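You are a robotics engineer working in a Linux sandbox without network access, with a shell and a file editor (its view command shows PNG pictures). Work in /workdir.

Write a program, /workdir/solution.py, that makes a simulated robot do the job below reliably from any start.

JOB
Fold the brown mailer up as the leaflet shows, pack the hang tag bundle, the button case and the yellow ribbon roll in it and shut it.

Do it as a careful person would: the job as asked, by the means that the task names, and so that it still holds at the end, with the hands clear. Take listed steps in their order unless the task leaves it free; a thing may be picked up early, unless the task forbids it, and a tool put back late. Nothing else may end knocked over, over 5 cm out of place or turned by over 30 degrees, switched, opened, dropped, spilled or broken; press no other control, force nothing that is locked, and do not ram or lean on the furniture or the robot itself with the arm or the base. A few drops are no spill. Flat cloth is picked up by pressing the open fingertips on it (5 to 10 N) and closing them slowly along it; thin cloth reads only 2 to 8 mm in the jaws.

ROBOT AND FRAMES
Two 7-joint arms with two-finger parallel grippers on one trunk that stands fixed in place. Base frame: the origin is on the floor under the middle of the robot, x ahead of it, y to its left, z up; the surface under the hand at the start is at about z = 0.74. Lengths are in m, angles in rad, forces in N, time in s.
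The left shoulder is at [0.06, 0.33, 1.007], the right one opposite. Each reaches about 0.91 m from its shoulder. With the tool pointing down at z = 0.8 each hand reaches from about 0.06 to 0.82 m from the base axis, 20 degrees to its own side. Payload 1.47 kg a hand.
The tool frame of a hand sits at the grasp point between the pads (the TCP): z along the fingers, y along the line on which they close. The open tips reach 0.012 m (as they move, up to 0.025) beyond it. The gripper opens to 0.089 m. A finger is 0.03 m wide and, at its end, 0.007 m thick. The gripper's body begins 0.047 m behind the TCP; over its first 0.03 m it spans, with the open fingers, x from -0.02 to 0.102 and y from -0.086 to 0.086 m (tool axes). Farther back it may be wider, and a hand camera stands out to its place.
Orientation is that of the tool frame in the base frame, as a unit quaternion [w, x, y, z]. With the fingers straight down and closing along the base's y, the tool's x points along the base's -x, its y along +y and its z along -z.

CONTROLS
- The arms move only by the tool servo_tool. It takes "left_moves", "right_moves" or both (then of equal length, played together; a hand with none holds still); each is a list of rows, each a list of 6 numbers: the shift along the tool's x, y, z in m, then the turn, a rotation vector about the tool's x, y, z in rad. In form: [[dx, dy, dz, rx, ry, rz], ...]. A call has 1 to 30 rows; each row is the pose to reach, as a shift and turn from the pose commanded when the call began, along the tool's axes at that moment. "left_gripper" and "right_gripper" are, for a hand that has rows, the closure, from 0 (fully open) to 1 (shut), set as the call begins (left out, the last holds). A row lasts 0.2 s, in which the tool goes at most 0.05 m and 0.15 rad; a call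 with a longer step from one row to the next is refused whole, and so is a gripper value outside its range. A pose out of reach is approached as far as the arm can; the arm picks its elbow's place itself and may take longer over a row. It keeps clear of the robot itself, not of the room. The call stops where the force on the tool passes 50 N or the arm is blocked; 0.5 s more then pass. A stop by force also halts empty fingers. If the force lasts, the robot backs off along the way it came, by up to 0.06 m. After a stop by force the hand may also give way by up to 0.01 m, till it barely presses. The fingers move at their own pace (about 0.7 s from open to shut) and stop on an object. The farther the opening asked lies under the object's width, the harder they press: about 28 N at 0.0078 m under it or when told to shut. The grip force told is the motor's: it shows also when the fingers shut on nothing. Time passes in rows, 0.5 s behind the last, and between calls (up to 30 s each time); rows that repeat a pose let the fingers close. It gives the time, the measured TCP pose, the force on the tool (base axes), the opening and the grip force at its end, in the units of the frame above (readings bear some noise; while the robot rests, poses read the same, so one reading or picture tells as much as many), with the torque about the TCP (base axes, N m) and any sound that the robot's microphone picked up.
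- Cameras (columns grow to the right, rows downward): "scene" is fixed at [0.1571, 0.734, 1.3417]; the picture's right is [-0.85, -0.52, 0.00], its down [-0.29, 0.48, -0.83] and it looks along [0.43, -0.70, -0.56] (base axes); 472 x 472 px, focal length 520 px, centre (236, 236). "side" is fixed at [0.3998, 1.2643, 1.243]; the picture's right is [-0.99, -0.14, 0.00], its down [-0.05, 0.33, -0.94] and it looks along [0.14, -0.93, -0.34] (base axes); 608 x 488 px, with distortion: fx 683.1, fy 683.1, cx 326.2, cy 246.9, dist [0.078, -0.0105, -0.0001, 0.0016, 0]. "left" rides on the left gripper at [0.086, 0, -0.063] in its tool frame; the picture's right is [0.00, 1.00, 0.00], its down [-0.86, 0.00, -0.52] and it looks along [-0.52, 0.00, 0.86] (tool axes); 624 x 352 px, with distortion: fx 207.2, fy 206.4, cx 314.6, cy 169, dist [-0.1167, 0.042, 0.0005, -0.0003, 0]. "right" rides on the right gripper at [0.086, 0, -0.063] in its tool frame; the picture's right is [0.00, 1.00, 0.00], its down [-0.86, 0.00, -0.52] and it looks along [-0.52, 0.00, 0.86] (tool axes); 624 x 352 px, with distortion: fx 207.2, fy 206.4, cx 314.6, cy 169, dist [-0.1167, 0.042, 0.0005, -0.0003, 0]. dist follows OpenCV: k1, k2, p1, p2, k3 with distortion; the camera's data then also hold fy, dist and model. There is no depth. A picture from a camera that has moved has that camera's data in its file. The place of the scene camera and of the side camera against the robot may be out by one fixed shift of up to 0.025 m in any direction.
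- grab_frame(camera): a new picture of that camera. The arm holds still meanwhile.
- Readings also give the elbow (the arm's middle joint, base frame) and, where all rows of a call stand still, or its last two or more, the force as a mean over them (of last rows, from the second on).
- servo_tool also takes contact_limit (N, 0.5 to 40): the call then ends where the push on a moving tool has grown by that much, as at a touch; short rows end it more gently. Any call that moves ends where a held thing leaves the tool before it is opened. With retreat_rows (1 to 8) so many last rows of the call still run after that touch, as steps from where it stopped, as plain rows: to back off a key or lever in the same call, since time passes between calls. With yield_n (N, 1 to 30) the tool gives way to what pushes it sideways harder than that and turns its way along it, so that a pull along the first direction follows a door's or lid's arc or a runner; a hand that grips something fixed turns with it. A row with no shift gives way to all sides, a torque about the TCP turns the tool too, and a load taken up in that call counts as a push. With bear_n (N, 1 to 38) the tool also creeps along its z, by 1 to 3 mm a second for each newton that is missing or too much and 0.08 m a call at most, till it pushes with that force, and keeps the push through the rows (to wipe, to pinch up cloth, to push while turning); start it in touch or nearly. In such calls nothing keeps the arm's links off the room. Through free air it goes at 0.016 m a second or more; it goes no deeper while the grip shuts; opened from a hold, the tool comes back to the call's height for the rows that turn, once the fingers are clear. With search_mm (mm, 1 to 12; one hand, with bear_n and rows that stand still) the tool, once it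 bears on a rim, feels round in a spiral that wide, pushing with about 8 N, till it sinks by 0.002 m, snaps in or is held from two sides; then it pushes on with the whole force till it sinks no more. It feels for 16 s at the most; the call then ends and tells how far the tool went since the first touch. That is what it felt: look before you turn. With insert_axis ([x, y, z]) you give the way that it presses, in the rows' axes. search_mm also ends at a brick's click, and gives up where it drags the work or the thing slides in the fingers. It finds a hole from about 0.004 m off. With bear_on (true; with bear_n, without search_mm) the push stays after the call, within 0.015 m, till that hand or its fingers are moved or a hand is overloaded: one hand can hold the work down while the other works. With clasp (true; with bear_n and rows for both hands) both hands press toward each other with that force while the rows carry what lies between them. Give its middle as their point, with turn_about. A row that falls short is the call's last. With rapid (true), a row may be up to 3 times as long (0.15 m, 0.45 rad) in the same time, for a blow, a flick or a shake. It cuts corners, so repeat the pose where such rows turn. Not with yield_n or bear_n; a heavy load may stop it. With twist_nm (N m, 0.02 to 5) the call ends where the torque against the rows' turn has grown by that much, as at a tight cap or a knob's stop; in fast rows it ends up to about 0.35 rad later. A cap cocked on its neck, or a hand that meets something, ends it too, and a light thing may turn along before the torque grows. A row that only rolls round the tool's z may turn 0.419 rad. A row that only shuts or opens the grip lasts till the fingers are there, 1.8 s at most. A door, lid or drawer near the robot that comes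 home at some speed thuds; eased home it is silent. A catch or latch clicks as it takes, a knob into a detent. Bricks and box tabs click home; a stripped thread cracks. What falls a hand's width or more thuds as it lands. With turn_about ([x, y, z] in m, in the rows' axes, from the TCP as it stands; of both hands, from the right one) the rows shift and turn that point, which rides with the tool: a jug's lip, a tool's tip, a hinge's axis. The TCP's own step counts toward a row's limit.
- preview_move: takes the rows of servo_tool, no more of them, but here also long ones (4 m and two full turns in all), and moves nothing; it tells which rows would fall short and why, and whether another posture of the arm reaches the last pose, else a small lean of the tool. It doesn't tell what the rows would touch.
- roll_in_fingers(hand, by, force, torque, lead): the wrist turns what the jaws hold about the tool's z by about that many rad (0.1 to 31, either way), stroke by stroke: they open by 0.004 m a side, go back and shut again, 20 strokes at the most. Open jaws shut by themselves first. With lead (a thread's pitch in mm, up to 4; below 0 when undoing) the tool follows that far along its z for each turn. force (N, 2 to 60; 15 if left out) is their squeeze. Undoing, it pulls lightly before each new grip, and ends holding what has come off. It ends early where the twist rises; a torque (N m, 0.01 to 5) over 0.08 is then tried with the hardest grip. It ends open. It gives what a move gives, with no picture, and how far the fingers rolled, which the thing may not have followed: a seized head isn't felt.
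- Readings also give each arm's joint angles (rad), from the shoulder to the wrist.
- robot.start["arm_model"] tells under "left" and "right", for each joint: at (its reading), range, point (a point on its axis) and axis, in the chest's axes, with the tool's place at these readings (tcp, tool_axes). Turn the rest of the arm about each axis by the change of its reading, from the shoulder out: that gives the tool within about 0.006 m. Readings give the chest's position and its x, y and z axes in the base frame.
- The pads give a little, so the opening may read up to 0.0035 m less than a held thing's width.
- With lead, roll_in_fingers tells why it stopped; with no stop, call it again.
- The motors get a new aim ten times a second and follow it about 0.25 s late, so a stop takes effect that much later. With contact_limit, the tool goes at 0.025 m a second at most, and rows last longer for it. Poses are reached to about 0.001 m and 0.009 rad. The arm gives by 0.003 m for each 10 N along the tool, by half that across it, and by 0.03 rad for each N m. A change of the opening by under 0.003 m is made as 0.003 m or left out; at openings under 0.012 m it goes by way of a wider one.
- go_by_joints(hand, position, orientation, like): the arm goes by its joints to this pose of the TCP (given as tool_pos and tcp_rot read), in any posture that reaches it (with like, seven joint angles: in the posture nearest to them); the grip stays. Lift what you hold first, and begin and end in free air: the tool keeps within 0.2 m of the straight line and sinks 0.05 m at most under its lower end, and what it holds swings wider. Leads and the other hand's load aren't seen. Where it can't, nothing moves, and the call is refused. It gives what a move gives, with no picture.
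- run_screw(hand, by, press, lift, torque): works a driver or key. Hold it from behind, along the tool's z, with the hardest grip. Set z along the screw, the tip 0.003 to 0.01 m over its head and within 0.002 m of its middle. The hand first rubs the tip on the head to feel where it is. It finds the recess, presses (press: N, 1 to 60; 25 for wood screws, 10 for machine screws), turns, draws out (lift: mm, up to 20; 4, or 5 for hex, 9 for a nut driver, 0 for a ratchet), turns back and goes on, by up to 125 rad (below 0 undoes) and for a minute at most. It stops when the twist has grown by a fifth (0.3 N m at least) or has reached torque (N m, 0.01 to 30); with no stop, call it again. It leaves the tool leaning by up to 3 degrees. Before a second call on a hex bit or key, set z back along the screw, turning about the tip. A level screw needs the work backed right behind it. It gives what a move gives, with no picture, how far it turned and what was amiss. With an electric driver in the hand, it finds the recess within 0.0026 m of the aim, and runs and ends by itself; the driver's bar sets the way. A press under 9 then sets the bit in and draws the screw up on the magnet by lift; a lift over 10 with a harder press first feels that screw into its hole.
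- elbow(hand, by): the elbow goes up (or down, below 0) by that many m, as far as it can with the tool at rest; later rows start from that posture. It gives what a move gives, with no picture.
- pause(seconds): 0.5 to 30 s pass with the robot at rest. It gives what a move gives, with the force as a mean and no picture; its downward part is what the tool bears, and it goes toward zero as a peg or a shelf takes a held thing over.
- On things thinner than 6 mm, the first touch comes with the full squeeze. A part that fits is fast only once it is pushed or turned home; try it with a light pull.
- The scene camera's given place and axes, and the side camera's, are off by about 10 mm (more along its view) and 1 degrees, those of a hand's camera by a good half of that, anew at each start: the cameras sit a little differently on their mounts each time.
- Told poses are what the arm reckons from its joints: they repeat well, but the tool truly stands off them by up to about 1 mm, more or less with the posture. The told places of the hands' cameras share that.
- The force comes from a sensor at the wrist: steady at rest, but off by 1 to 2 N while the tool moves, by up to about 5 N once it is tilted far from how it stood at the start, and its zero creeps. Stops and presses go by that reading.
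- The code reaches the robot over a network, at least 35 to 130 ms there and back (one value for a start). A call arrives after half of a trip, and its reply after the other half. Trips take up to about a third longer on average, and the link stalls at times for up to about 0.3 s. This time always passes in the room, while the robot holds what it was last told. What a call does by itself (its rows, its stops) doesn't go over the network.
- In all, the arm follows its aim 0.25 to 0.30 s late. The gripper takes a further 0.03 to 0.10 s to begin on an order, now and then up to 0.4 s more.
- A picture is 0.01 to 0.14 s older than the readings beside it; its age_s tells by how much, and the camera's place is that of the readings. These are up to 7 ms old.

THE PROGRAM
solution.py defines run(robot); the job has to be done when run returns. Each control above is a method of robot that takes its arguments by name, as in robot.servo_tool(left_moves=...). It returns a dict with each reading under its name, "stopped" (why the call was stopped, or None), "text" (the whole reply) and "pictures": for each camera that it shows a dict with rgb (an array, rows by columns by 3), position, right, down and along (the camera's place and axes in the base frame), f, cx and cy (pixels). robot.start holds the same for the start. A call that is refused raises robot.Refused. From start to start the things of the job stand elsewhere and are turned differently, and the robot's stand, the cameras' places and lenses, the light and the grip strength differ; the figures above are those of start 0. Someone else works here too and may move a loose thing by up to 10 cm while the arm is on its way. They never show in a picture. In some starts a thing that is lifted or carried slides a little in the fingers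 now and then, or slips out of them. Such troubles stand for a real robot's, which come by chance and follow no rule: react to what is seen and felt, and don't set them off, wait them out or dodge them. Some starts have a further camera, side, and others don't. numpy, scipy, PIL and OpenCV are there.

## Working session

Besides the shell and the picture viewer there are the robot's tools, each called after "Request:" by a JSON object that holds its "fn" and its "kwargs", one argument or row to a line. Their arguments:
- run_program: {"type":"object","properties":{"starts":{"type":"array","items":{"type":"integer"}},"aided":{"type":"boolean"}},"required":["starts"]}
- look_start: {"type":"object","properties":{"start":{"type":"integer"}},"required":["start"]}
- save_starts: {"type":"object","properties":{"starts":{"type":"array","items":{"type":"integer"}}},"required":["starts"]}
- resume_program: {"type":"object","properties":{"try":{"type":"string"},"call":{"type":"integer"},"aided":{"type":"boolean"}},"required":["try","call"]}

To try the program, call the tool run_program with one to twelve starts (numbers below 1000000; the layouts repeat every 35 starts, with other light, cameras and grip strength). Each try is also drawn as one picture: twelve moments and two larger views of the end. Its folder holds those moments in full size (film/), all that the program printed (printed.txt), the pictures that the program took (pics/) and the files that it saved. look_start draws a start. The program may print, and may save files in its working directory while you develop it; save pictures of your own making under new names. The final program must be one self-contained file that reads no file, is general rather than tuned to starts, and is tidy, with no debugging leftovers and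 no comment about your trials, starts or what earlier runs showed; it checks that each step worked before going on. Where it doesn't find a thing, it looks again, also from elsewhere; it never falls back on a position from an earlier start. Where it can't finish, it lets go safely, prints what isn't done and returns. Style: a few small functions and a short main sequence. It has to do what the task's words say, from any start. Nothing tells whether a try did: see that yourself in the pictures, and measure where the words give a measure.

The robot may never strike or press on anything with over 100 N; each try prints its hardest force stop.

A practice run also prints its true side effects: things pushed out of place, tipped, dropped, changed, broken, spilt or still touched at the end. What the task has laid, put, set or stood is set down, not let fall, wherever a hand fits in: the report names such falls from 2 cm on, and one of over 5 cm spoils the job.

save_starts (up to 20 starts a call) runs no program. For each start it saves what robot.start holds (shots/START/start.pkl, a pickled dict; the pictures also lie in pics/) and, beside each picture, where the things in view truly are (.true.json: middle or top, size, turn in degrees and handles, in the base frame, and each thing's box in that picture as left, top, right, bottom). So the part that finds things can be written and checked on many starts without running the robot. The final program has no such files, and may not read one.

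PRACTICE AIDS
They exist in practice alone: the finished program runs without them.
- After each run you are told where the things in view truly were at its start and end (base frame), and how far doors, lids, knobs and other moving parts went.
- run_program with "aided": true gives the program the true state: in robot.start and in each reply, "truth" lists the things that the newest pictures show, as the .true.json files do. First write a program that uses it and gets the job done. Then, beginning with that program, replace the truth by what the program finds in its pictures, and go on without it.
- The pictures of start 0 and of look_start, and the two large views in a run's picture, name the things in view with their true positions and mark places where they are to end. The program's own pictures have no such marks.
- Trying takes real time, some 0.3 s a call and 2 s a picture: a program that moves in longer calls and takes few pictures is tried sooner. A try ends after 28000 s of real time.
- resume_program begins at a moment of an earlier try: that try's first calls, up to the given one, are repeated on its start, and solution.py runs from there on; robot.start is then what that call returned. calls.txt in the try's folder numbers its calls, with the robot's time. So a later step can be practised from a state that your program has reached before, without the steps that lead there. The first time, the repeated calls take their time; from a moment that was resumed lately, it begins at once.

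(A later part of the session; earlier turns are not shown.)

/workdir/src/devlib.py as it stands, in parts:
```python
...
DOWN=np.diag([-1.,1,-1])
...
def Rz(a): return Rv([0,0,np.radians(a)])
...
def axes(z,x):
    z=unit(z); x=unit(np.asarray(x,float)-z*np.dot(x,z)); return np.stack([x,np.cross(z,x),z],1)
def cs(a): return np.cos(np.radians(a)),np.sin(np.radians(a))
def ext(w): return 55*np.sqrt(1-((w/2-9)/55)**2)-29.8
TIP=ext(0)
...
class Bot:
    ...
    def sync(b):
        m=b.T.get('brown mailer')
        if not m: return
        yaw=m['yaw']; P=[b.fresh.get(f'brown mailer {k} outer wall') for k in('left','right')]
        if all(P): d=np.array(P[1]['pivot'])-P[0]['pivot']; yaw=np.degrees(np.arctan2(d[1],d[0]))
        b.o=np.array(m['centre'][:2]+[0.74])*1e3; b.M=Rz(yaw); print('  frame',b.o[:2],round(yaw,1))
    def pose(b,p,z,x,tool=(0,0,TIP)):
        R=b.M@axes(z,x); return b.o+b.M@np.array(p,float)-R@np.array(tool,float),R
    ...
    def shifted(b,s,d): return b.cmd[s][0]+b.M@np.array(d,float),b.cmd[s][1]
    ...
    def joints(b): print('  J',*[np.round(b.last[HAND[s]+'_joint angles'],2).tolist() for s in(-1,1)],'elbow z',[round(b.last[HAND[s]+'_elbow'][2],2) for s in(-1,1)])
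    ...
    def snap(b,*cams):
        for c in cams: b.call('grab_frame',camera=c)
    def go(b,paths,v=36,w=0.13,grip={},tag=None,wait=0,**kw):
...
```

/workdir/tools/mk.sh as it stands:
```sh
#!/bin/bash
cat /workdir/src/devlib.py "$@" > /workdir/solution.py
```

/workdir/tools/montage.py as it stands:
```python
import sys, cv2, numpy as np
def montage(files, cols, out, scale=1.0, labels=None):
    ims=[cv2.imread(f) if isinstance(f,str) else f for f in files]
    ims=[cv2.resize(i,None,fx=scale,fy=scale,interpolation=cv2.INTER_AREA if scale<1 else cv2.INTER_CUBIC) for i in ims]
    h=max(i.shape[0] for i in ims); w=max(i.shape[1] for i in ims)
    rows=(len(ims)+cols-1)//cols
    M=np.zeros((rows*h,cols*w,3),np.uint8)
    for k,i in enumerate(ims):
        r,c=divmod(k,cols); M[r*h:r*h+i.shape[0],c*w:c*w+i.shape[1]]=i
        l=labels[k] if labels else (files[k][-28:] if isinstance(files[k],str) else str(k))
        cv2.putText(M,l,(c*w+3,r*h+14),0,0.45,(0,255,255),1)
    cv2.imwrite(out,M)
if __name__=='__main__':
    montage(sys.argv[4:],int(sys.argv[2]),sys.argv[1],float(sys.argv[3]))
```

```bash
cd /workdir && cat > exp/common.py <<'E'
def ang(b,name): return b.T['brown mailer '+name]['now']
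def lean(a,az): c,s=cs(a); ca,sa=cs(az); return np.array([-s*ca,-s*sa,-c])
def hd(az): return (*cs(az),0)
def fing(b,p,ln,az,cam,tool=(0,0,TIP)): return b.pose(p,lean(ln,az),hd(cam),tool)
def front_pose(b,X,th,ln,push=0):
    c,s=cs(th); u=np.array([0,-c,s]); v=np.array([0,s,c]); cl,sl=cs(ln); Z=np.array([0,sl,-cl]); f=np.array([0,cl,sl])
    H=np.array([X,-59+push,1.5])
    if th<90-ln: p=H+63*u-1.5*v+14*Z-6.3*f
    else: p=H+49*u-(1.5+5*abs(f@v))*v
    return b.pose(p,Z,(1,0,0))
def hook(b,th,rho,X,ln,az,gap=0,edge=-77):
    c,s=cs(th); u=np.array([0,c,s]); v=np.array([0,-s,c]); Z=lean(ln,az); R=axes(Z,hd(az-90))
    d=np.clip((X-edge)/max(Z[0],0.1),0,35)
    pts=np.array([(x,y*(5+k/12),-k) for x in(-15,15) for y in(-1,1) for k in(0,d)])@R.T
    return b.pose(np.array([X,59,1.5])+rho*u-(1.5+gap+(pts@v).max())*v,Z,R[:,0])
def wall_grip(b,s,X,th,r=28,up=0,w=0):
    c,si=cs(th); u=np.array([0,-c,si])
    return b.pose(np.array([X,-59,1.5+up])+r*u,-u,(s,0,0))
def yaw(b): return np.degrees(np.arctan2(b.M[1,0],b.M[0,0]))
def drag(b,goal,gyaw):
    T=(0,0,ext(89))
    for i in range(4):
        dy=(gyaw-yaw(b)+180)%360-180; G=np.array([*goal,740.]); C=np.array([0,30,0.])
        d=G+Rz(gyaw)@C-b.o-b.M@C
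        if np.linalg.norm(G-b.o)<4 and abs(dy)<2: break
        b.go({-1:b.pose(C+(0,0,15),D,(0,1,0),T)},grip={-1:89})
        b.go({-1:b.pose(C+(0,0,-1),D,(0,1,0),T)},v=4,tag='press')
        p,R=b.cmd[-1]
        b.go({-1:(p+1.2*d,Rz(1.15*dy)@R)},v=8,w=0.06,tag='drag')
        b.go({-1:b.shifted(-1,(0,0,20))}); b.sync()
def stage0(b):
    b.go({-1:fing(b,(0,30,100),0,0,90),1:(np.array([400,-280,950.]),Rz(-245)@DOWN)},grip={-1:89,1:0})
    drag(b,(287+97,50),-65)
    b.go({-1:b.shifted(-1,(0,0,40))})
def press_back(b,X,z): return fing(b,(X,18,z),24,90,180)
def stage1(b):
    X=-30
    b.go({-1:press_back(b,X,40),1:front_pose(b,X,60,25,-70)},grip={-1:0,1:0}); b.joints()
    b.go({-1:press_back(b,X,10)})
    b.go({-1:press_back(b,X,-2.5)},v=4,tag='hold')
    b.go({1:[front_pose(b,X,20,25,-14),front_pose(b,X,0,25,-12)]},v=20)
    b.go({1:front_pose(b,X,0,25,1)},v=4,tag='edge')
    b.go({1:[front_pose(b,X,t,25,1) for t in(5,10,15)]},v=4,tag='15')
    b.go({1:[front_pose(b,X,t,l,2) for t,l in((20,28),(25,32),(30,36),(35,40),(40,45),(50,45),(60,45),(70,45),(80,45),(90,45),(100,45))]},v=6,wait=10,tag='100'); b.joints()
    b.go({1:[front_pose(b,X,t,45) for t in range(90,59,-10)]+[front_pose(b,X,60,45,-25)]},v=12,tag='back')
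    b.go({1:b.shifted(1,(20,0,50)),-1:b.shifted(-1,(0,0,60))},tag='clear'); b.sync()
def stage2(b):
    F=ang(b,'front wall')
    def press(th,r=34): c,s=cs(th); return fing(b,(30,-59-r*c+6.5*s,2+r*s),0,0,0)
    b.go({1:fing(b,(30,-70,90),0,0,0),-1:hook(b,30,200,-190,55,190)}); b.joints()
    b.go({1:press(F+10),-1:hook(b,26,195,-165,55,190)},v=20)
    b.go({1:[press(t) for t in np.linspace(F,0,5)]},v=6,tag='see-saw')
    b.go({-1:hook(b,26,195,-48,55,190)},v=20,tag='in'); b.joints()
    b.go({1:[press(20),press(40),fing(b,(30,-70,90),0,0,0)]},v=8,tag='let')
    b.go({1:fing(b,(15,-8,60),12,-45,0)},v=20)
    b.go({1:fing(b,(15,-5,10),12,-45,0)},v=10)
    b.go({1:fing(b,(15,-5,-1.5),12,-45,0)},v=4,tag='hold'); b.snap('side')
    def P(t): return hook(b,t,198,-48,np.interp(t,(26,90),(55,50)),np.interp(t,(26,100),(190,175)))
    b.go({-1:[P(t) for t in range(32,73,8)]},v=18,tag='72')
    b.go({-1:[P(t) for t in range(80,113,8)]},v=18,tag='112'); b.joints()
    b.go({-1:[P(t) for t in range(102,37,-8)]},v=25,tag='38'); b.snap('side')
E
cat > exp/s3.py <<'E'
def main(b):
    stage0(b); stage1(b); stage2(b)
E
tools/mk.sh exp/common.py exp/s3.py
```

```text
(no output)
```

Request:
{"fn": "run_program", "kwargs": {
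  "starts": [33],
  "aided": true
}}

```text
start 33: the program ran to its end; ended at 46 s after 28 calls; force stops 0; side effects: trims box is still touched; trims box front is still touched; picture: runs/024_start33/film.png
truly, at the start (base frame, m): brown mailer middle [0.428, -0.004, 0.741], turned -92.0 degrees; hang tag bundle middle [0.49, -0.325, 0.748], turned -37.0 degrees; brown mailer inside top [0.432, -0.005, 0.743], turned -92.0 degrees; button case middle [0.498, 0.416, 0.748], turned 152.0 degrees; yellow ribbon roll middle [0.59, -0.217, 0.748], turned -40.0 degrees; brown mailer left wall top middle [0.434, 0.155, 0.741], turned to 0.0 degrees (shut 90.0, open 0.0); brown mailer left outer wall middle [0.433, 0.12, 0.741], turned to -0.0 degrees (shut 90.0, open 0.0); brown mailer left inner wall middle [0.435, 0.19, 0.741], turned to 0.0 degrees (shut 90.0, open 0.0); brown mailer left back ear middle [0.521, 0.108, 0.741], turned to 0.0 degrees (shut 90.0, open 0.0); brown mailer left front ear middle [0.343, 0.115, 0.741], turned to -0.0 degrees (shut 90.0, open 0.0); brown mailer right inner wall middle [0.42, -0.198, 0.741], turned to 0.0 degrees (shut 90.0, open 0.0); brown mailer right wall top middle [0.421, -0.164, 0.741], turned to 0.0 degrees (shut 90.0, open 0.0); brown mailer back wall middle [0.518, -0.008, 0.741], turned to -0.0 degrees (shut 90.0, open 0.0); brown mailer right outer wall middle [0.423, -0.129, 0.741], turned to -0.0 degrees (shut 90.0, open 0.0); brown mailer front wall middle [0.337, -0.001, 0.741], turned to 0.0 degrees (shut 90.0, open 0.0); brown mailer left lid wing middle [0.612, 0.094, 0.741], turned to 0.0 degrees (shut 90.0, open 0.0)
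truly, at the end (base frame, m): brown mailer middle [0.398, 0.049, 0.742], turned -83.0 degrees; hang tag bundle middle [0.49, -0.325, 0.748], turned -37.0 degrees; brown mailer inside top [0.402, 0.049, 0.744], turned -83.0 degrees; button case middle [0.498, 0.416, 0.748], turned 152.0 degrees; yellow ribbon roll middle [0.59, -0.217, 0.748], turned -40.0 degrees; brown mailer front wall middle [0.312, 0.038, 0.759], turned to 30.0 degrees (shut 90.0, open 0.0); brown mailer back wall middle [0.488, 0.06, 0.741], turned to 0.9 degrees (shut 90.0, open 0.0); brown mailer left front ear middle [0.299, 0.154, 0.759], turned to 0.0 degrees (shut 90.0, open 0.0); brown mailer left outer wall middle [0.382, 0.173, 0.742], turned to 0.2 degrees (shut 90.0, open 0.0); brown mailer left back ear middle [0.472, 0.175, 0.742], turned to 0.0 degrees (shut 90.0, open 0.0); brown mailer left wall top middle [0.378, 0.207, 0.743], turned to 0.0 degrees (shut 90.0, open 0.0); brown mailer right front ear middle [0.327, -0.077, 0.759], turned to 0.2 degrees (shut 90.0, open 0.0); brown mailer lid middle [0.576, 0.07, 0.742], turned to -0.0 degrees (shut 90.0, open 0.0); brown mailer right outer wall middle [0.413, -0.075, 0.742], turned to 0.0 degrees (shut 90.0, open 0.0); brown mailer right back ear middle [0.5, -0.056, 0.742], turned to 0.0 degrees (shut 90.0, open 0.0); brown mailer left inner wall middle [0.374, 0.241, 0.743], turned to -0.0 degrees (shut 90.0, open 0.0)
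truly, parts that move: brown mailer left wall top turns from 90 (shut) to 0 (open) degrees: 0 at the start, 0 to 0 on the way, 0 at the end; brown mailer left outer wall turns from 90 (shut) to 0 (open) degrees: -0 at the start, -0 to 0.2 on the way, 0.2 at the end; brown mailer left inner wall turns from 90 (shut) to 0 (open) degrees: 0 at the start, 0 to 0 on the way, -0 at the end; brown mailer left back ear turns from 90 (shut) to 0 (open) degrees: 0 at the start, 0 to 0 on the way, 0 at the end; brown mailer left front ear turns from 90 (shut) to 0 (open) degrees: -0 at the start, -0 to -0 on the way, 0 at the end; brown mailer right inner wall turns from 90 (shut) to 0 (open) degrees: 0 at the start, 0 to 0 on the way, 0 at the end; brown mailer right wall top turns from 90 (shut) to 0 (open) degrees: 0 at the start, 0 to 0 on the way, -0 at the end; brown mailer back wall turns from 90 (shut) to 0 (open) degrees: -0 at the start, -0 to 0.9 on the way, 0.9 at the end
  frame [428.  -4.] -92.1
#4 press| l[ 1 31 -9]F[-1.5 -2.6  8.1]w89 r[277 -18 186]F[ 0.1  0.  -0.1]w0 m[1 0 1]y-92t0 
#5 drag| l[-77 -28 -10]F[2.  1.5 5.8]w90 r[277 -18 186]F[ 0.  -0.2  0. ]w0 m[-32 -23   1]y-88t0 
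  frame [406.  30.] -87.8
#8 press| l[  1  31 -10]F[-1.7 -2.4  8.4]w89 r[310 -18 186]F[ 0.1 -0.2  0.1]w0 m[0 0 1]y-88t0 
#9 drag| l[-37   3 -10]F[1.4 1.  5.2]w90 r[310 -18 186]F[ 0.1 -0.1  0. ]w0 m[-12  -9   1]y-85t0 
  frame [397.  43.] -84.8
#12 press| l[ 0 31 -9]F[-1.2 -2.2  7.3]w89 r[322 -27 186]F[-0.  -0.1 -0.1]w0 m[0 0 1]y-85t0 
#13 drag| l[-19  15 -10]F[2.1 0.2 5.7]w90 r[322 -27 186]F[-0.  -0.2 -0.1]w0 m[-3 -4  1]y-83t0 
  frame [393.  47.] -83.5
#16 press| l[  0  30 -10]F[-2.2 -2.7  8. ]w89 r[326 -30 186]F[-0.  -0.2  0. ]w0 m[0 0 1]y-83t0 
#17 drag| l[-14  20 -10]F[1.2 0.9 3.1]w90 r[326 -30 186]F[-0.  -0.1  0. ]w0 m[-2 -1  1]y-83t0 
  frame [391.  49.] -82.9
  J [0.92, 0.41, -0.45, 2.03, 0.45, 1.14, 1.89] [-0.48, -0.34, 1.83, 2.58, -0.25, 0.35, 3.06] elbow z [1.26, 1.28]
#22 hold| l[-30  18   3]F[-3.8 -4.2 14.3]w0 r[ -30 -162   40]F[ 1.1 -0.7 -0.4]w0 m[0 0 1]y-83t0 
#24 edge| l[-29  22   3]F[-1.2  0.8 11.5]w0 r[ -31 -124  -15]F[ 1.7 -6.7 -0.7]w0 m[0 4 1]y-83t0 
#25 15| l[-28  22   4]F[-0.5  1.5 12. ]w0 r[ -30 -123   -1]F[ 0.8 -6.4 -3.1]w0 m[1 5 2]y-83t0 F12
#26 100| l[-28  24   4]F[-0.4  4.1 11.2]w0 r[ -30 -111   18]F[ 1.5 -4.8 -3.1]w0 m[1 7 2]y-83t1 F30 right hand out of reach, approached as far as the arm can: row 5 (row 5: the arm would meet the robot's body; short by 0.007 m and 0.122 rad)
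  J [0.89, 0.5, -0.42, 2.03, 0.5, 1.06, 1.84] [-0.56, -0.76, 1.99, 2.56, 0.28, 0.14, 2.77] elbow z [1.24, 1.2]
ABORT 100
```

```bash
cd /workdir && ls && cat src/devlib.py && cat exp/common.py && cat exp/s3.py && cat tools/mk.sh tools/last.sh
```

```text
exp
pics
runs
shots
solution.py
src
start0
tools
view
import numpy as np
from scipy.spatial.transform import Rotation as Rot
np.set_printoptions(suppress=True,precision=1,linewidth=200)
HAND={1:'right',-1:'left'}
DOWN=np.diag([-1.,1,-1])
def unit(v):
    v=np.asarray(v,float); return v/np.linalg.norm(v)
def q2R(q): return Rot.from_quat([q[1],q[2],q[3],q[0]]).as_matrix()
def Rv(v): return Rot.from_rotvec(v).as_matrix()
def Rz(a): return Rv([0,0,np.radians(a)])
def Rx(a): return Rv([np.radians(a),0,0])
def Ry(a): return Rv([0,np.radians(a),0])
def axes(z,x):
    z=unit(z); x=unit(np.asarray(x,float)-z*np.dot(x,z)); return np.stack([x,np.cross(z,x),z],1)
def cs(a): return np.cos(np.radians(a)),np.sin(np.radians(a))
def ext(w): return 55*np.sqrt(1-((w/2-9)/55)**2)-29.8
TIP=ext(0)
def closure(w):
    return float(np.clip(np.interp(w,[0,45,89],[1,0.5,0]),0,1))
def split(s,R):
    ax=np.cross([0,0,-1],R[:,2]); n=np.linalg.norm(ax); sw=ax/max(n,1e-9)*np.arctan2(n,-R[2,2])
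    T=Rv(-sw)@R@DOWN; lo=-5.4 if s>0 else -0.7
    return np.array([sw[0],sw[1],(np.arctan2(T[1,0],T[0,0])-lo)%(2*np.pi)+lo])
def roomy(s,p,R):
    d=p-247*R[:,2]-(60,-330*s,1007); room=240**2-d[1]**2-d[2]**2
    return (p+(max(0,np.sqrt(room)-d[0]),0,0) if room>0 else p),R
def join(a): return Rv([a[0],a[1],0])@Rv([0,0,a[2]])@DOWN
SH={'front wall':'F','back wall':'B','left front ear':'eLF','right front ear':'eRF','left back ear':'eLB','right back ear':'eRB','left outer wall':'Lo','left wall top':'Lt','left inner wall':'Li','right outer wall':'Ro','right wall top':'Rt','right inner wall':'Ri','lid':'lid','tuck flap':'tuck','left lid wing':'wL','right lid wing':'wR'}
class Bot:
    n=0
    def __init__(b,robot):
        b.r=robot; b.last=robot.start; b.T={}
        b.cmd={s:b.meas(s) for s in HAND}; b.note(robot.start); b.sync()
    def note(b,r):
        t=r.get('truth',[]); t=t['things'] if isinstance(t,dict) else t
        b.fresh={x['name']:x for x in t}; b.T.update(b.fresh)
    def meas(b,s): return np.array(b.last[HAND[s]+'_tool_pos'])*1e3,q2R(b.last[HAND[s]+'_tcp_rot'])
    def sync(b):
        m=b.T.get('brown mailer')
        if not m: return
        yaw=m['yaw']; P=[b.fresh.get(f'brown mailer {k} outer wall') for k in('left','right')]
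        if all(P): d=np.array(P[1]['pivot'])-P[0]['pivot']; yaw=np.degrees(np.arctan2(d[1],d[0]))
        b.o=np.array(m['centre'][:2]+[0.74])*1e3; b.M=Rz(yaw); print('  frame',b.o[:2],round(yaw,1))
    def pose(b,p,z,x,tool=(0,0,TIP)):
        R=b.M@axes(z,x); return b.o+b.M@np.array(p,float)-R@np.array(tool,float),R
    def at(b,s,tool=(0,0,TIP)):
        p,R=b.meas(s); return b.M.T@(p+R@np.array(tool)-b.o)
    def shifted(b,s,d): return b.cmd[s][0]+b.M@np.array(d,float),b.cmd[s][1]
    def force(b,s): return b.M.T@b.last[HAND[s]+'_wrist_force']
    def width(b,s): return b.last[HAND[s]+'_gripper_width']*1e3
    def log(b,tag=''):
        T=b.fresh; a=' '.join(f"{SH[n[13:]]}{t['now']:.0f}" for n,t in sorted(T.items()) if 'now' in t and abs(t['now'])>1.5)
        m=T.get('brown mailer')
        ms=f"m{np.round(b.M.T@(np.array(m['centre'])*1e3-b.o)).astype(int)}y{m['yaw']:.0f}t{m['tilt']}" if m else ''
        ex=[l for l in b.last['text'].split('\n') if any(w in l for w in('reach','sound','stop','click','clear','short','thud'))]
        print(f"#{b.n} {tag}|",' '.join(f"{HAND[s][0]}{np.round(b.at(s)).astype(int)}F{b.force(s)}w{b.width(s):.0f}" for s in(-1,1)),ms,a,*[e[:60] if e.startswith("stopped") else e[:260] for e in ex])
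    def joints(b): print('  J',*[np.round(b.last[HAND[s]+'_joint angles'],2).tolist() for s in(-1,1)],'elbow z',[round(b.last[HAND[s]+'_elbow'][2],2) for s in(-1,1)])
    def call(b,name,**k):
        r=getattr(b.r,name)(**k); b.n+=1; b.note(r)
        if name!='grab_frame': b.last={**b.last,**r}
        return r
    def snap(b,*cams):
        for c in cams: b.call('grab_frame',camera=c)
    def go(b,paths,v=36,w=0.13,grip={},tag=None,wait=0,**kw):
        P={s:(p if isinstance(p,list) else [p]) for s,p in paths.items()}
        for s in grip: P.setdefault(s,[b.cmd[s]])
        n=max(map(len,P.values())); rows={s:[] for s in P}; cur=dict(b.cmd)
        for i in range(n):
            new={s:P[s][min(i,len(P[s])-1)] for s in P}
            A={s:(split(s,cur[s][1]),split(s,new[s][1])) for s in P}
            k=int(max(max(np.linalg.norm(new[s][0]-cur[s][0])/v,(np.linalg.norm((A[s][1]-A[s][0])[:2])+abs((A[s][1]-A[s][0])[2]))/w) for s in P))+1
            for s in P: rows[s]+=[(cur[s][0]+(new[s][0]-cur[s][0])*j/k,join(A[s][0]+(A[s][1]-A[s][0])*j/k)) for j in range(1,k+1)]
            cur.update(new)
        for s in P: rows[s]=[roomy(s,*r) for r in rows[s][:-1]]+[rows[s][-1]]*(wait+1)
        N=len(rows[s]); i=0
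        while i<N:
            j=min(N,i+30)
            while any(np.linalg.norm(Rot.from_matrix(b.cmd[s][1].T@r[1]).as_rotvec())>2.5 for s in P for r in rows[s][i:j]): j-=1
            a=dict(kw)
            for s in P:
                p,R=b.cmd[s]
                a[HAND[s]+'_moves']=[[*map(float,R.T@(q-p)/1e3),*map(float,Rot.from_matrix(R.T@Q).as_rotvec())] for q,Q in rows[s][i:j]]
            for s,g in grip.items(): a[HAND[s]+'_gripper']=closure(g)
            r=b.call('servo_tool',**a)
            if r['stopped'] and 'left the tool' in r['stopped']:
                print('  (',r['stopped'],')')
                for s in P: b.cmd[s]=b.meas(s)
                k=min(range(i,j),key=lambda k:sum(np.linalg.norm(rows[s][k][0]-b.cmd[s][0]) for s in P))
                return b.go({s:rows[s][k:] for s in P},v=49,w=0.145,tag=tag,**kw)
            i=j
            bad=r['stopped'] or 'out of reach' in r['text']
            for s in P: b.cmd[s]=b.meas(s) if bad or 'bear_n' in kw else rows[s][j-1]
            if bad: break
        if tag is not None or (bad and 'contact_limit' not in kw) or 'sound' in r['text']: b.log(tag or '')
        if bad and 'contact_limit' not in kw: b.joints(); raise SystemExit_(tag)
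        return not bad
class SystemExit_(Exception): pass
D=(0,0,-1)
def run(robot):
    b=Bot(robot)
    try: main(b)
    except SystemExit_ as e: print('ABORT',e); b.snap('side','scene')
def ang(b,name): return b.T['brown mailer '+name]['now']
def lean(a,az): c,s=cs(a); ca,sa=cs(az); return np.array([-s*ca,-s*sa,-c])
def hd(az): return (*cs(az),0)
def fing(b,p,ln,az,cam,tool=(0,0,TIP)): return b.pose(p,lean(ln,az),hd(cam),tool)
def front_pose(b,X,th,ln,push=0):
    c,s=cs(th); u=np.array([0,-c,s]); v=np.array([0,s,c]); cl,sl=cs(ln); Z=np.array([0,sl,-cl]); f=np.array([0,cl,sl])
    H=np.array([X,-59+push,1.5])
    if th<90-ln: p=H+63*u-1.5*v+14*Z-6.3*f
    else: p=H+49*u-(1.5+5*abs(f@v))*v
    return b.pose(p,Z,(1,0,0))
def hook(b,th,rho,X,ln,az,gap=0,edge=-77):
    c,s=cs(th); u=np.array([0,c,s]); v=np.array([0,-s,c]); Z=lean(ln,az); R=axes(Z,hd(az-90))
    d=np.clip((X-edge)/max(Z[0],0.1),0,35)
    pts=np.array([(x,y*(5+k/12),-k) for x in(-15,15) for y in(-1,1) for k in(0,d)])@R.T
    return b.pose(np.array([X,59,1.5])+rho*u-(1.5+gap+(pts@v).max())*v,Z,R[:,0])
def wall_grip(b,s,X,th,r=28,up=0,w=0):
    c,si=cs(th); u=np.array([0,-c,si])
    return b.pose(np.array([X,-59,1.5+up])+r*u,-u,(s,0,0))
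def yaw(b): return np.degrees(np.arctan2(b.M[1,0],b.M[0,0]))
def drag(b,goal,gyaw):
    T=(0,0,ext(89))
    for i in range(4):
        dy=(gyaw-yaw(b)+180)%360-180; G=np.array([*goal,740.]); C=np.array([0,30,0.])
        d=G+Rz(gyaw)@C-b.o-b.M@C
        if np.linalg.norm(G-b.o)<4 and abs(dy)<2: break
        b.go({-1:b.pose(C+(0,0,15),D,(0,1,0),T)},grip={-1:89})
        b.go({-1:b.pose(C+(0,0,-1),D,(0,1,0),T)},v=4,tag='press')
        p,R=b.cmd[-1]
        b.go({-1:(p+1.2*d,Rz(1.15*dy)@R)},v=8,w=0.06,tag='drag')
        b.go({-1:b.shifted(-1,(0,0,20))}); b.sync()
def stage0(b):
    b.go({-1:fing(b,(0,30,100),0,0,90),1:(np.array([400,-280,950.]),Rz(-245)@DOWN)},grip={-1:89,1:0})
    drag(b,(287+97,50),-65)
    b.go({-1:b.shifted(-1,(0,0,40))})
def press_back(b,X,z): return fing(b,(X,18,z),24,90,180)
def stage1(b):
    X=-30
    b.go({-1:press_back(b,X,40),1:front_pose(b,X,60,25,-70)},grip={-1:0,1:0}); b.joints()
    b.go({-1:press_back(b,X,10)})
    b.go({-1:press_back(b,X,-2.5)},v=4,tag='hold')
    b.go({1:[front_pose(b,X,20,25,-14),front_pose(b,X,0,25,-12)]},v=20)
    b.go({1:front_pose(b,X,0,25,1)},v=4,tag='edge')
    b.go({1:[front_pose(b,X,t,25,1) for t in(5,10,15)]},v=4,tag='15')
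    b.go({1:[front_pose(b,X,t,l,2) for t,l in((20,28),(25,32),(30,36),(35,40),(40,45),(50,45),(60,45),(70,45),(80,45),(90,45),(100,45))]},v=6,wait=10,tag='100'); b.joints()
    b.go({1:[front_pose(b,X,t,45) for t in range(90,59,-10)]+[front_pose(b,X,60,45,-25)]},v=12,tag='back')
    b.go({1:b.shifted(1,(20,0,50)),-1:b.shifted(-1,(0,0,60))},tag='clear'); b.sync()
def stage2(b):
    F=ang(b,'front wall')
    def press(th,r=34): c,s=cs(th); return fing(b,(30,-59-r*c+6.5*s,2+r*s),0,0,0)
    b.go({1:fing(b,(30,-70,90),0,0,0),-1:hook(b,30,200,-190,55,190)}); b.joints()
    b.go({1:press(F+10),-1:hook(b,26,195,-165,55,190)},v=20)
    b.go({1:[press(t) for t in np.linspace(F,0,5)]},v=6,tag='see-saw')
    b.go({-1:hook(b,26,195,-48,55,190)},v=20,tag='in'); b.joints()
    b.go({1:[press(20),press(40),fing(b,(30,-70,90),0,0,0)]},v=8,tag='let')
    b.go({1:fing(b,(15,-8,60),12,-45,0)},v=20)
    b.go({1:fing(b,(15,-5,10),12,-45,0)},v=10)
    b.go({1:fing(b,(15,-5,-1.5),12,-45,0)},v=4,tag='hold'); b.snap('side')
    def P(t): return hook(b,t,198,-48,np.interp(t,(26,90),(55,50)),np.interp(t,(26,100),(190,175)))
    b.go({-1:[P(t) for t in range(32,73,8)]},v=18,tag='72')
    b.go({-1:[P(t) for t in range(80,113,8)]},v=18,tag='112'); b.joints()
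    b.go({-1:[P(t) for t in range(102,37,-8)]},v=25,tag='38'); b.snap('side')
def main(b):
    stage0(b); stage1(b); stage2(b)
#!/bin/bash
cat /workdir/src/devlib.py "$@" > /workdir/solution.py
#!/bin/bash
# montage of the pictures of the last run: cols scale [filter]
cd /workdir; d=runs/$(ls runs | tail -1); python3 tools/montage.py view/a.png $1 $2 $(ls $d/pics/*.png | grep -v /000_ | grep -E "${3:-.}")
```

View /workdir/start0/pics/000_scene.png

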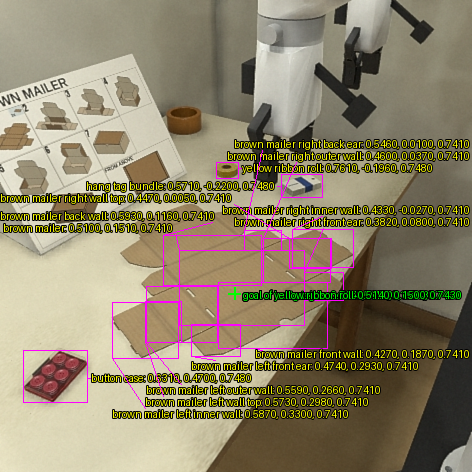

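```bash
cd /workdir && ls view tools runs shots/0 shots/0/pics pics | head -120; cat tools/geo.py; cat tools/maps.py; python3 -c "
import json
d=json.load(open('shots/33/pics/000_scene.true.json'))
print(type(d))
for t in (d['things'] if isinstance(d,dict) else d): print(json.dumps(t)[:400])
"
```

```text
pics:

runs:
003_start0
004_start0
005_start33
006_start33
007_start33
008_start33
009_start33
010_start33
011_start33
012_start33
013_start33
014_start33
015_start33
016_start33
017_start33
018_start33
019_start33
020_start33
021_start33
022_start33
023_start33
024_start33

shots/0:
pics
start.pkl

shots/0/pics:
000_left.json
000_left.png
000_left.true.json
000_right.json
000_right.png
000_right.true.json
000_scene.json
000_scene.png
000_scene.true.json
000_side.json
000_side.png
000_side.true.json

tools:
geo.py
last.sh
maps.py
mk.sh
montage.py

view:
a.png
b.png
import json,numpy as np,cv2
def cam(path):
    c=json.load(open(path+'.json')); c={k:(np.array(v) if isinstance(v,list) else v) for k,v in c.items()}
    c['rgb']=cv2.imread(path+'.png')[:,:,::-1]; return c
def K(c): return np.array([[c['f'],0,c['cx']],[0,c.get('fy',c['f']),c['cy']],[0,0,1.]])
def ray(c,uv):
    uv=np.array(uv,float).reshape(-1,1,2)
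    n=cv2.undistortPointsIter(uv,K(c),np.array(c.get('dist',np.zeros(5)),float),None,None,(3,50,1e-9)).reshape(-1,2)
    return n[:,:1]*c['right']+n[:,1:]*c['down']+c['along']
def onplane(c,uv,z):
    d=ray(c,uv); return c['position']+d*((z-c['position'][2])/d[:,2:])
def project(c,P):
    P=np.asarray(P,float)-c['position']
    z=P@c['along']; x=P@c['right']/z; y=P@c['down']/z
    k=c.get('dist',np.zeros(5)); r=x*x+y*y; g=1+k[0]*r+k[1]*r*r+k[4]*r**3
    xd=x*g+2*k[2]*x*y+k[3]*(r+2*x*x); yd=y*g+k[2]*(r+2*y*y)+2*k[3]*x*y
    return np.stack([c['f']*xd+c['cx'],c.get('fy',c['f'])*yd+c['cy']],-1)
def tri(cs,uvs):
    A=np.zeros((3,3));b=np.zeros(3)
    for c,uv in zip(cs,uvs):
        d=ray(c,uv)[0]; d/=np.linalg.norm(d); M=np.eye(3)-np.outer(d,d); A+=M; b+=M@c['position']
    return np.linalg.solve(A,b)
import sys; sys.path.insert(0,'tools')
from geo import *; from montage import montage
c=cam('shots/33/pics/000_side'); print(onplane(c,[(72,250),(84,487)],0.74),onplane(c,[(72,250),(84,487)],0.73))
ims=[]
S=0.004
xs=np.arange(1.05,0.05,-S); ys=np.arange(0.75,-0.7,-S)
P=np.stack(np.meshgrid(xs,ys,indexing='ij')+(np.full((len(xs),len(ys)),0.74),),-1)
for i in range(35):
    out=np.zeros(P.shape,np.float32); best=np.zeros(P.shape[:2])
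    for n,wt in(('scene',0.5),('left',1),('right',1)):
        c=cam(f'shots/{i}/pics/000_{n}'); uv=project(c,P).astype(np.float32)
        im=cv2.remap(np.ascontiguousarray(c['rgb'][:,:,::-1]),uv[...,0],uv[...,1],cv2.INTER_LINEAR)
        d=P-c['position']; z=d@c['along']; w=wt/np.linalg.norm(d,axis=-1)*(im.max(-1)>70)*(z>0.4*np.linalg.norm(d,axis=-1))
        if n!='scene': w=w*(uv[...,1]<320)
        m=w>best; out[m]=im[m]; best[m]=w[m]
    out=out.astype(np.uint8)
    for x in(0.15,0.3,0.5,0.7): cv2.line(out,(0,int((1.05-x)/S)),(12,int((1.05-x)/S)),(0,0,255),1)
    cv2.line(out,(int(0.75/S),240),(int(0.75/S),250),(0,0,255),1)
    ims.append(out)
montage(ims,5,'view/a.png')
<class 'dict'>
{"name": "brown mailer", "centre": [0.428, -0.004, 0.741], "size": [0.186, 0.118, 0.003], "yaw": -92.0, "tilt": 0, "foot_top_z": [0.74, 0.743], "box": [222, 232, 320, 295]}
{"name": "hang tag bundle", "centre": [0.49, -0.325, 0.748], "size": [0.082, 0.047, 0.016], "yaw": -37.0, "tilt": 0, "foot_top_z": [0.74, 0.756], "box": [295, 175, 328, 199]}
{"name": "brown mailer inside", "top": [0.432, -0.005, 0.743], "size": [0.142, 0.091], "yaw": -92.0}
{"name": "button case", "centre": [0.498, 0.416, 0.748], "size": [0.076, 0.052, 0.016], "yaw": 152.0, "tilt": 0, "foot_top_z": [0.74, 0.756], "box": [85, 354, 135, 401]}
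{"name": "yellow ribbon roll", "centre": [0.59, -0.217, 0.748], "size": [0.054, 0.054, 0.017], "yaw": -40.0, "tilt": 0, "foot_top_z": [0.74, 0.757], "box": [241, 187, 264, 204]}
{"name": "brown mailer left wall top", "centre": [0.434, 0.155, 0.741], "moves": "turns", "axis": [1.0, -0.04, 0.0], "pivot": [0.434, 0.152, 0.741], "now": 0.0, "shut_open": [90.0, 0.0], "box": [203, 292, 256, 315]}
{"name": "brown mailer left outer wall", "centre": [0.433, 0.12, 0.741], "moves": "turns", "axis": [1.0, -0.04, 0.0], "pivot": [0.431, 0.089, 0.741], "now": -0.0, "shut_open": [90.0, 0.0], "box": [203, 275, 275, 314]}
{"name": "brown mailer left inner wall", "centre": [0.435, 0.19, 0.741], "handles": [[0.436, 0.213, 0.741]], "moves": "turns", "axis": [1.0, -0.04, 0.0], "pivot": [0.434, 0.158, 0.741], "now": 0.0, "shut_open": [90.0, 0.0], "box": [184, 294, 254, 334]}
{"name": "brown mailer left back ear", "centre": [0.521, 0.108, 0.741], "handles": [[0.518, 0.129, 0.741]], "moves": "turns", "axis": [1.0, -0.04, 0.0], "pivot": [0.522, 0.082, 0.741], "now": 0.0, "shut_open": [90.0, 0.0], "box": [188, 265, 221, 288]}
{"name": "brown mailer left front ear", "centre": [0.343, 0.115, 0.741], "handles": [[0.348, 0.136, 0.741]], "moves": "turns", "axis": [1.0, -0.04, 0.0], "pivot": [0.34, 0.089, 0.741], "now": -0.0, "shut_open": [90.0, 0.0], "box": [263, 294, 304, 319]}
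{"name": "brown mailer right inner wall", "centre": [0.42, -0.198, 0.741], "handles": [[0.419, -0.222, 0.741]], "moves": "turns", "axis": [-1.0, 0.04, 0.0], "pivot": [0.421, -0.167, 0.741], "now": 0.0, "shut_open": [90.0, 0.0], "box": [287, 207, 343, 233]}
{"name": "brown mailer right wall top", "centre": [0.421, -0.164, 0.741], "moves": "turns", "axis": [-1.0, 0.04, 0.0], "pivot": [0.421, -0.161, 0.741], "now": 0.0, "shut_open": [90.0, 0.0], "box": [285, 219, 333, 234]}
{"name": "brown mailer back wall", "centre": [0.518, -0.008, 0.741], "moves": "turns", "axis": [-0.04, -1.0, 0.0], "pivot": [0.487, -0.007, 0.741], "now": -0.0, "shut_open": [90.0, 0.0], "box": [196, 225, 268, 275]}
{"name": "brown mailer right outer wall", "centre": [0.423, -0.129, 0.741], "moves": "turns", "axis": [-1.0, 0.04, 0.0], "pivot": [0.424, -0.098, 0.741], "now": -0.0, "shut_open": [90.0, 0.0], "box": [270, 219, 333, 248]}
{"name": "brown mailer front wall", "centre": [0.337, -0.001, 0.741], "moves": "turns", "axis": [0.04, 1.0, 0.0], "pivot": [0.369, -0.002, 0.741], "now": 0.0, "shut_open": [90.0, 0.0], "box": [276, 249, 347, 306]}
{"name": "brown mailer left lid wing", "centre": [0.612, 0.094, 0.741], "handles": [[0.625, 0.116, 0.741]], "moves": "turns", "axis": [1.0, -0.04, 0.0], "pivot": [0.609, 0.07, 0.741], "now": 0.0, "shut_open": [90.0, 0.0], "box": [147, 247, 197, 269]}
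```

```bash
cd /workdir && python3 tools/maps.py && cp view/a.png view/maps.png && python3 -c "
import cv2
im=cv2.imread('view/maps.png'); print(im.shape)
"
```

```text
[[ 0.15419253  0.47846731  0.74      ]
 [ 0.16208982 -0.28549458  0.74      ]] [[ 0.15308569  0.51339432  0.73      ]
 [ 0.16121056 -0.27258376  0.73      ]]
(1750, 1815, 3)
```

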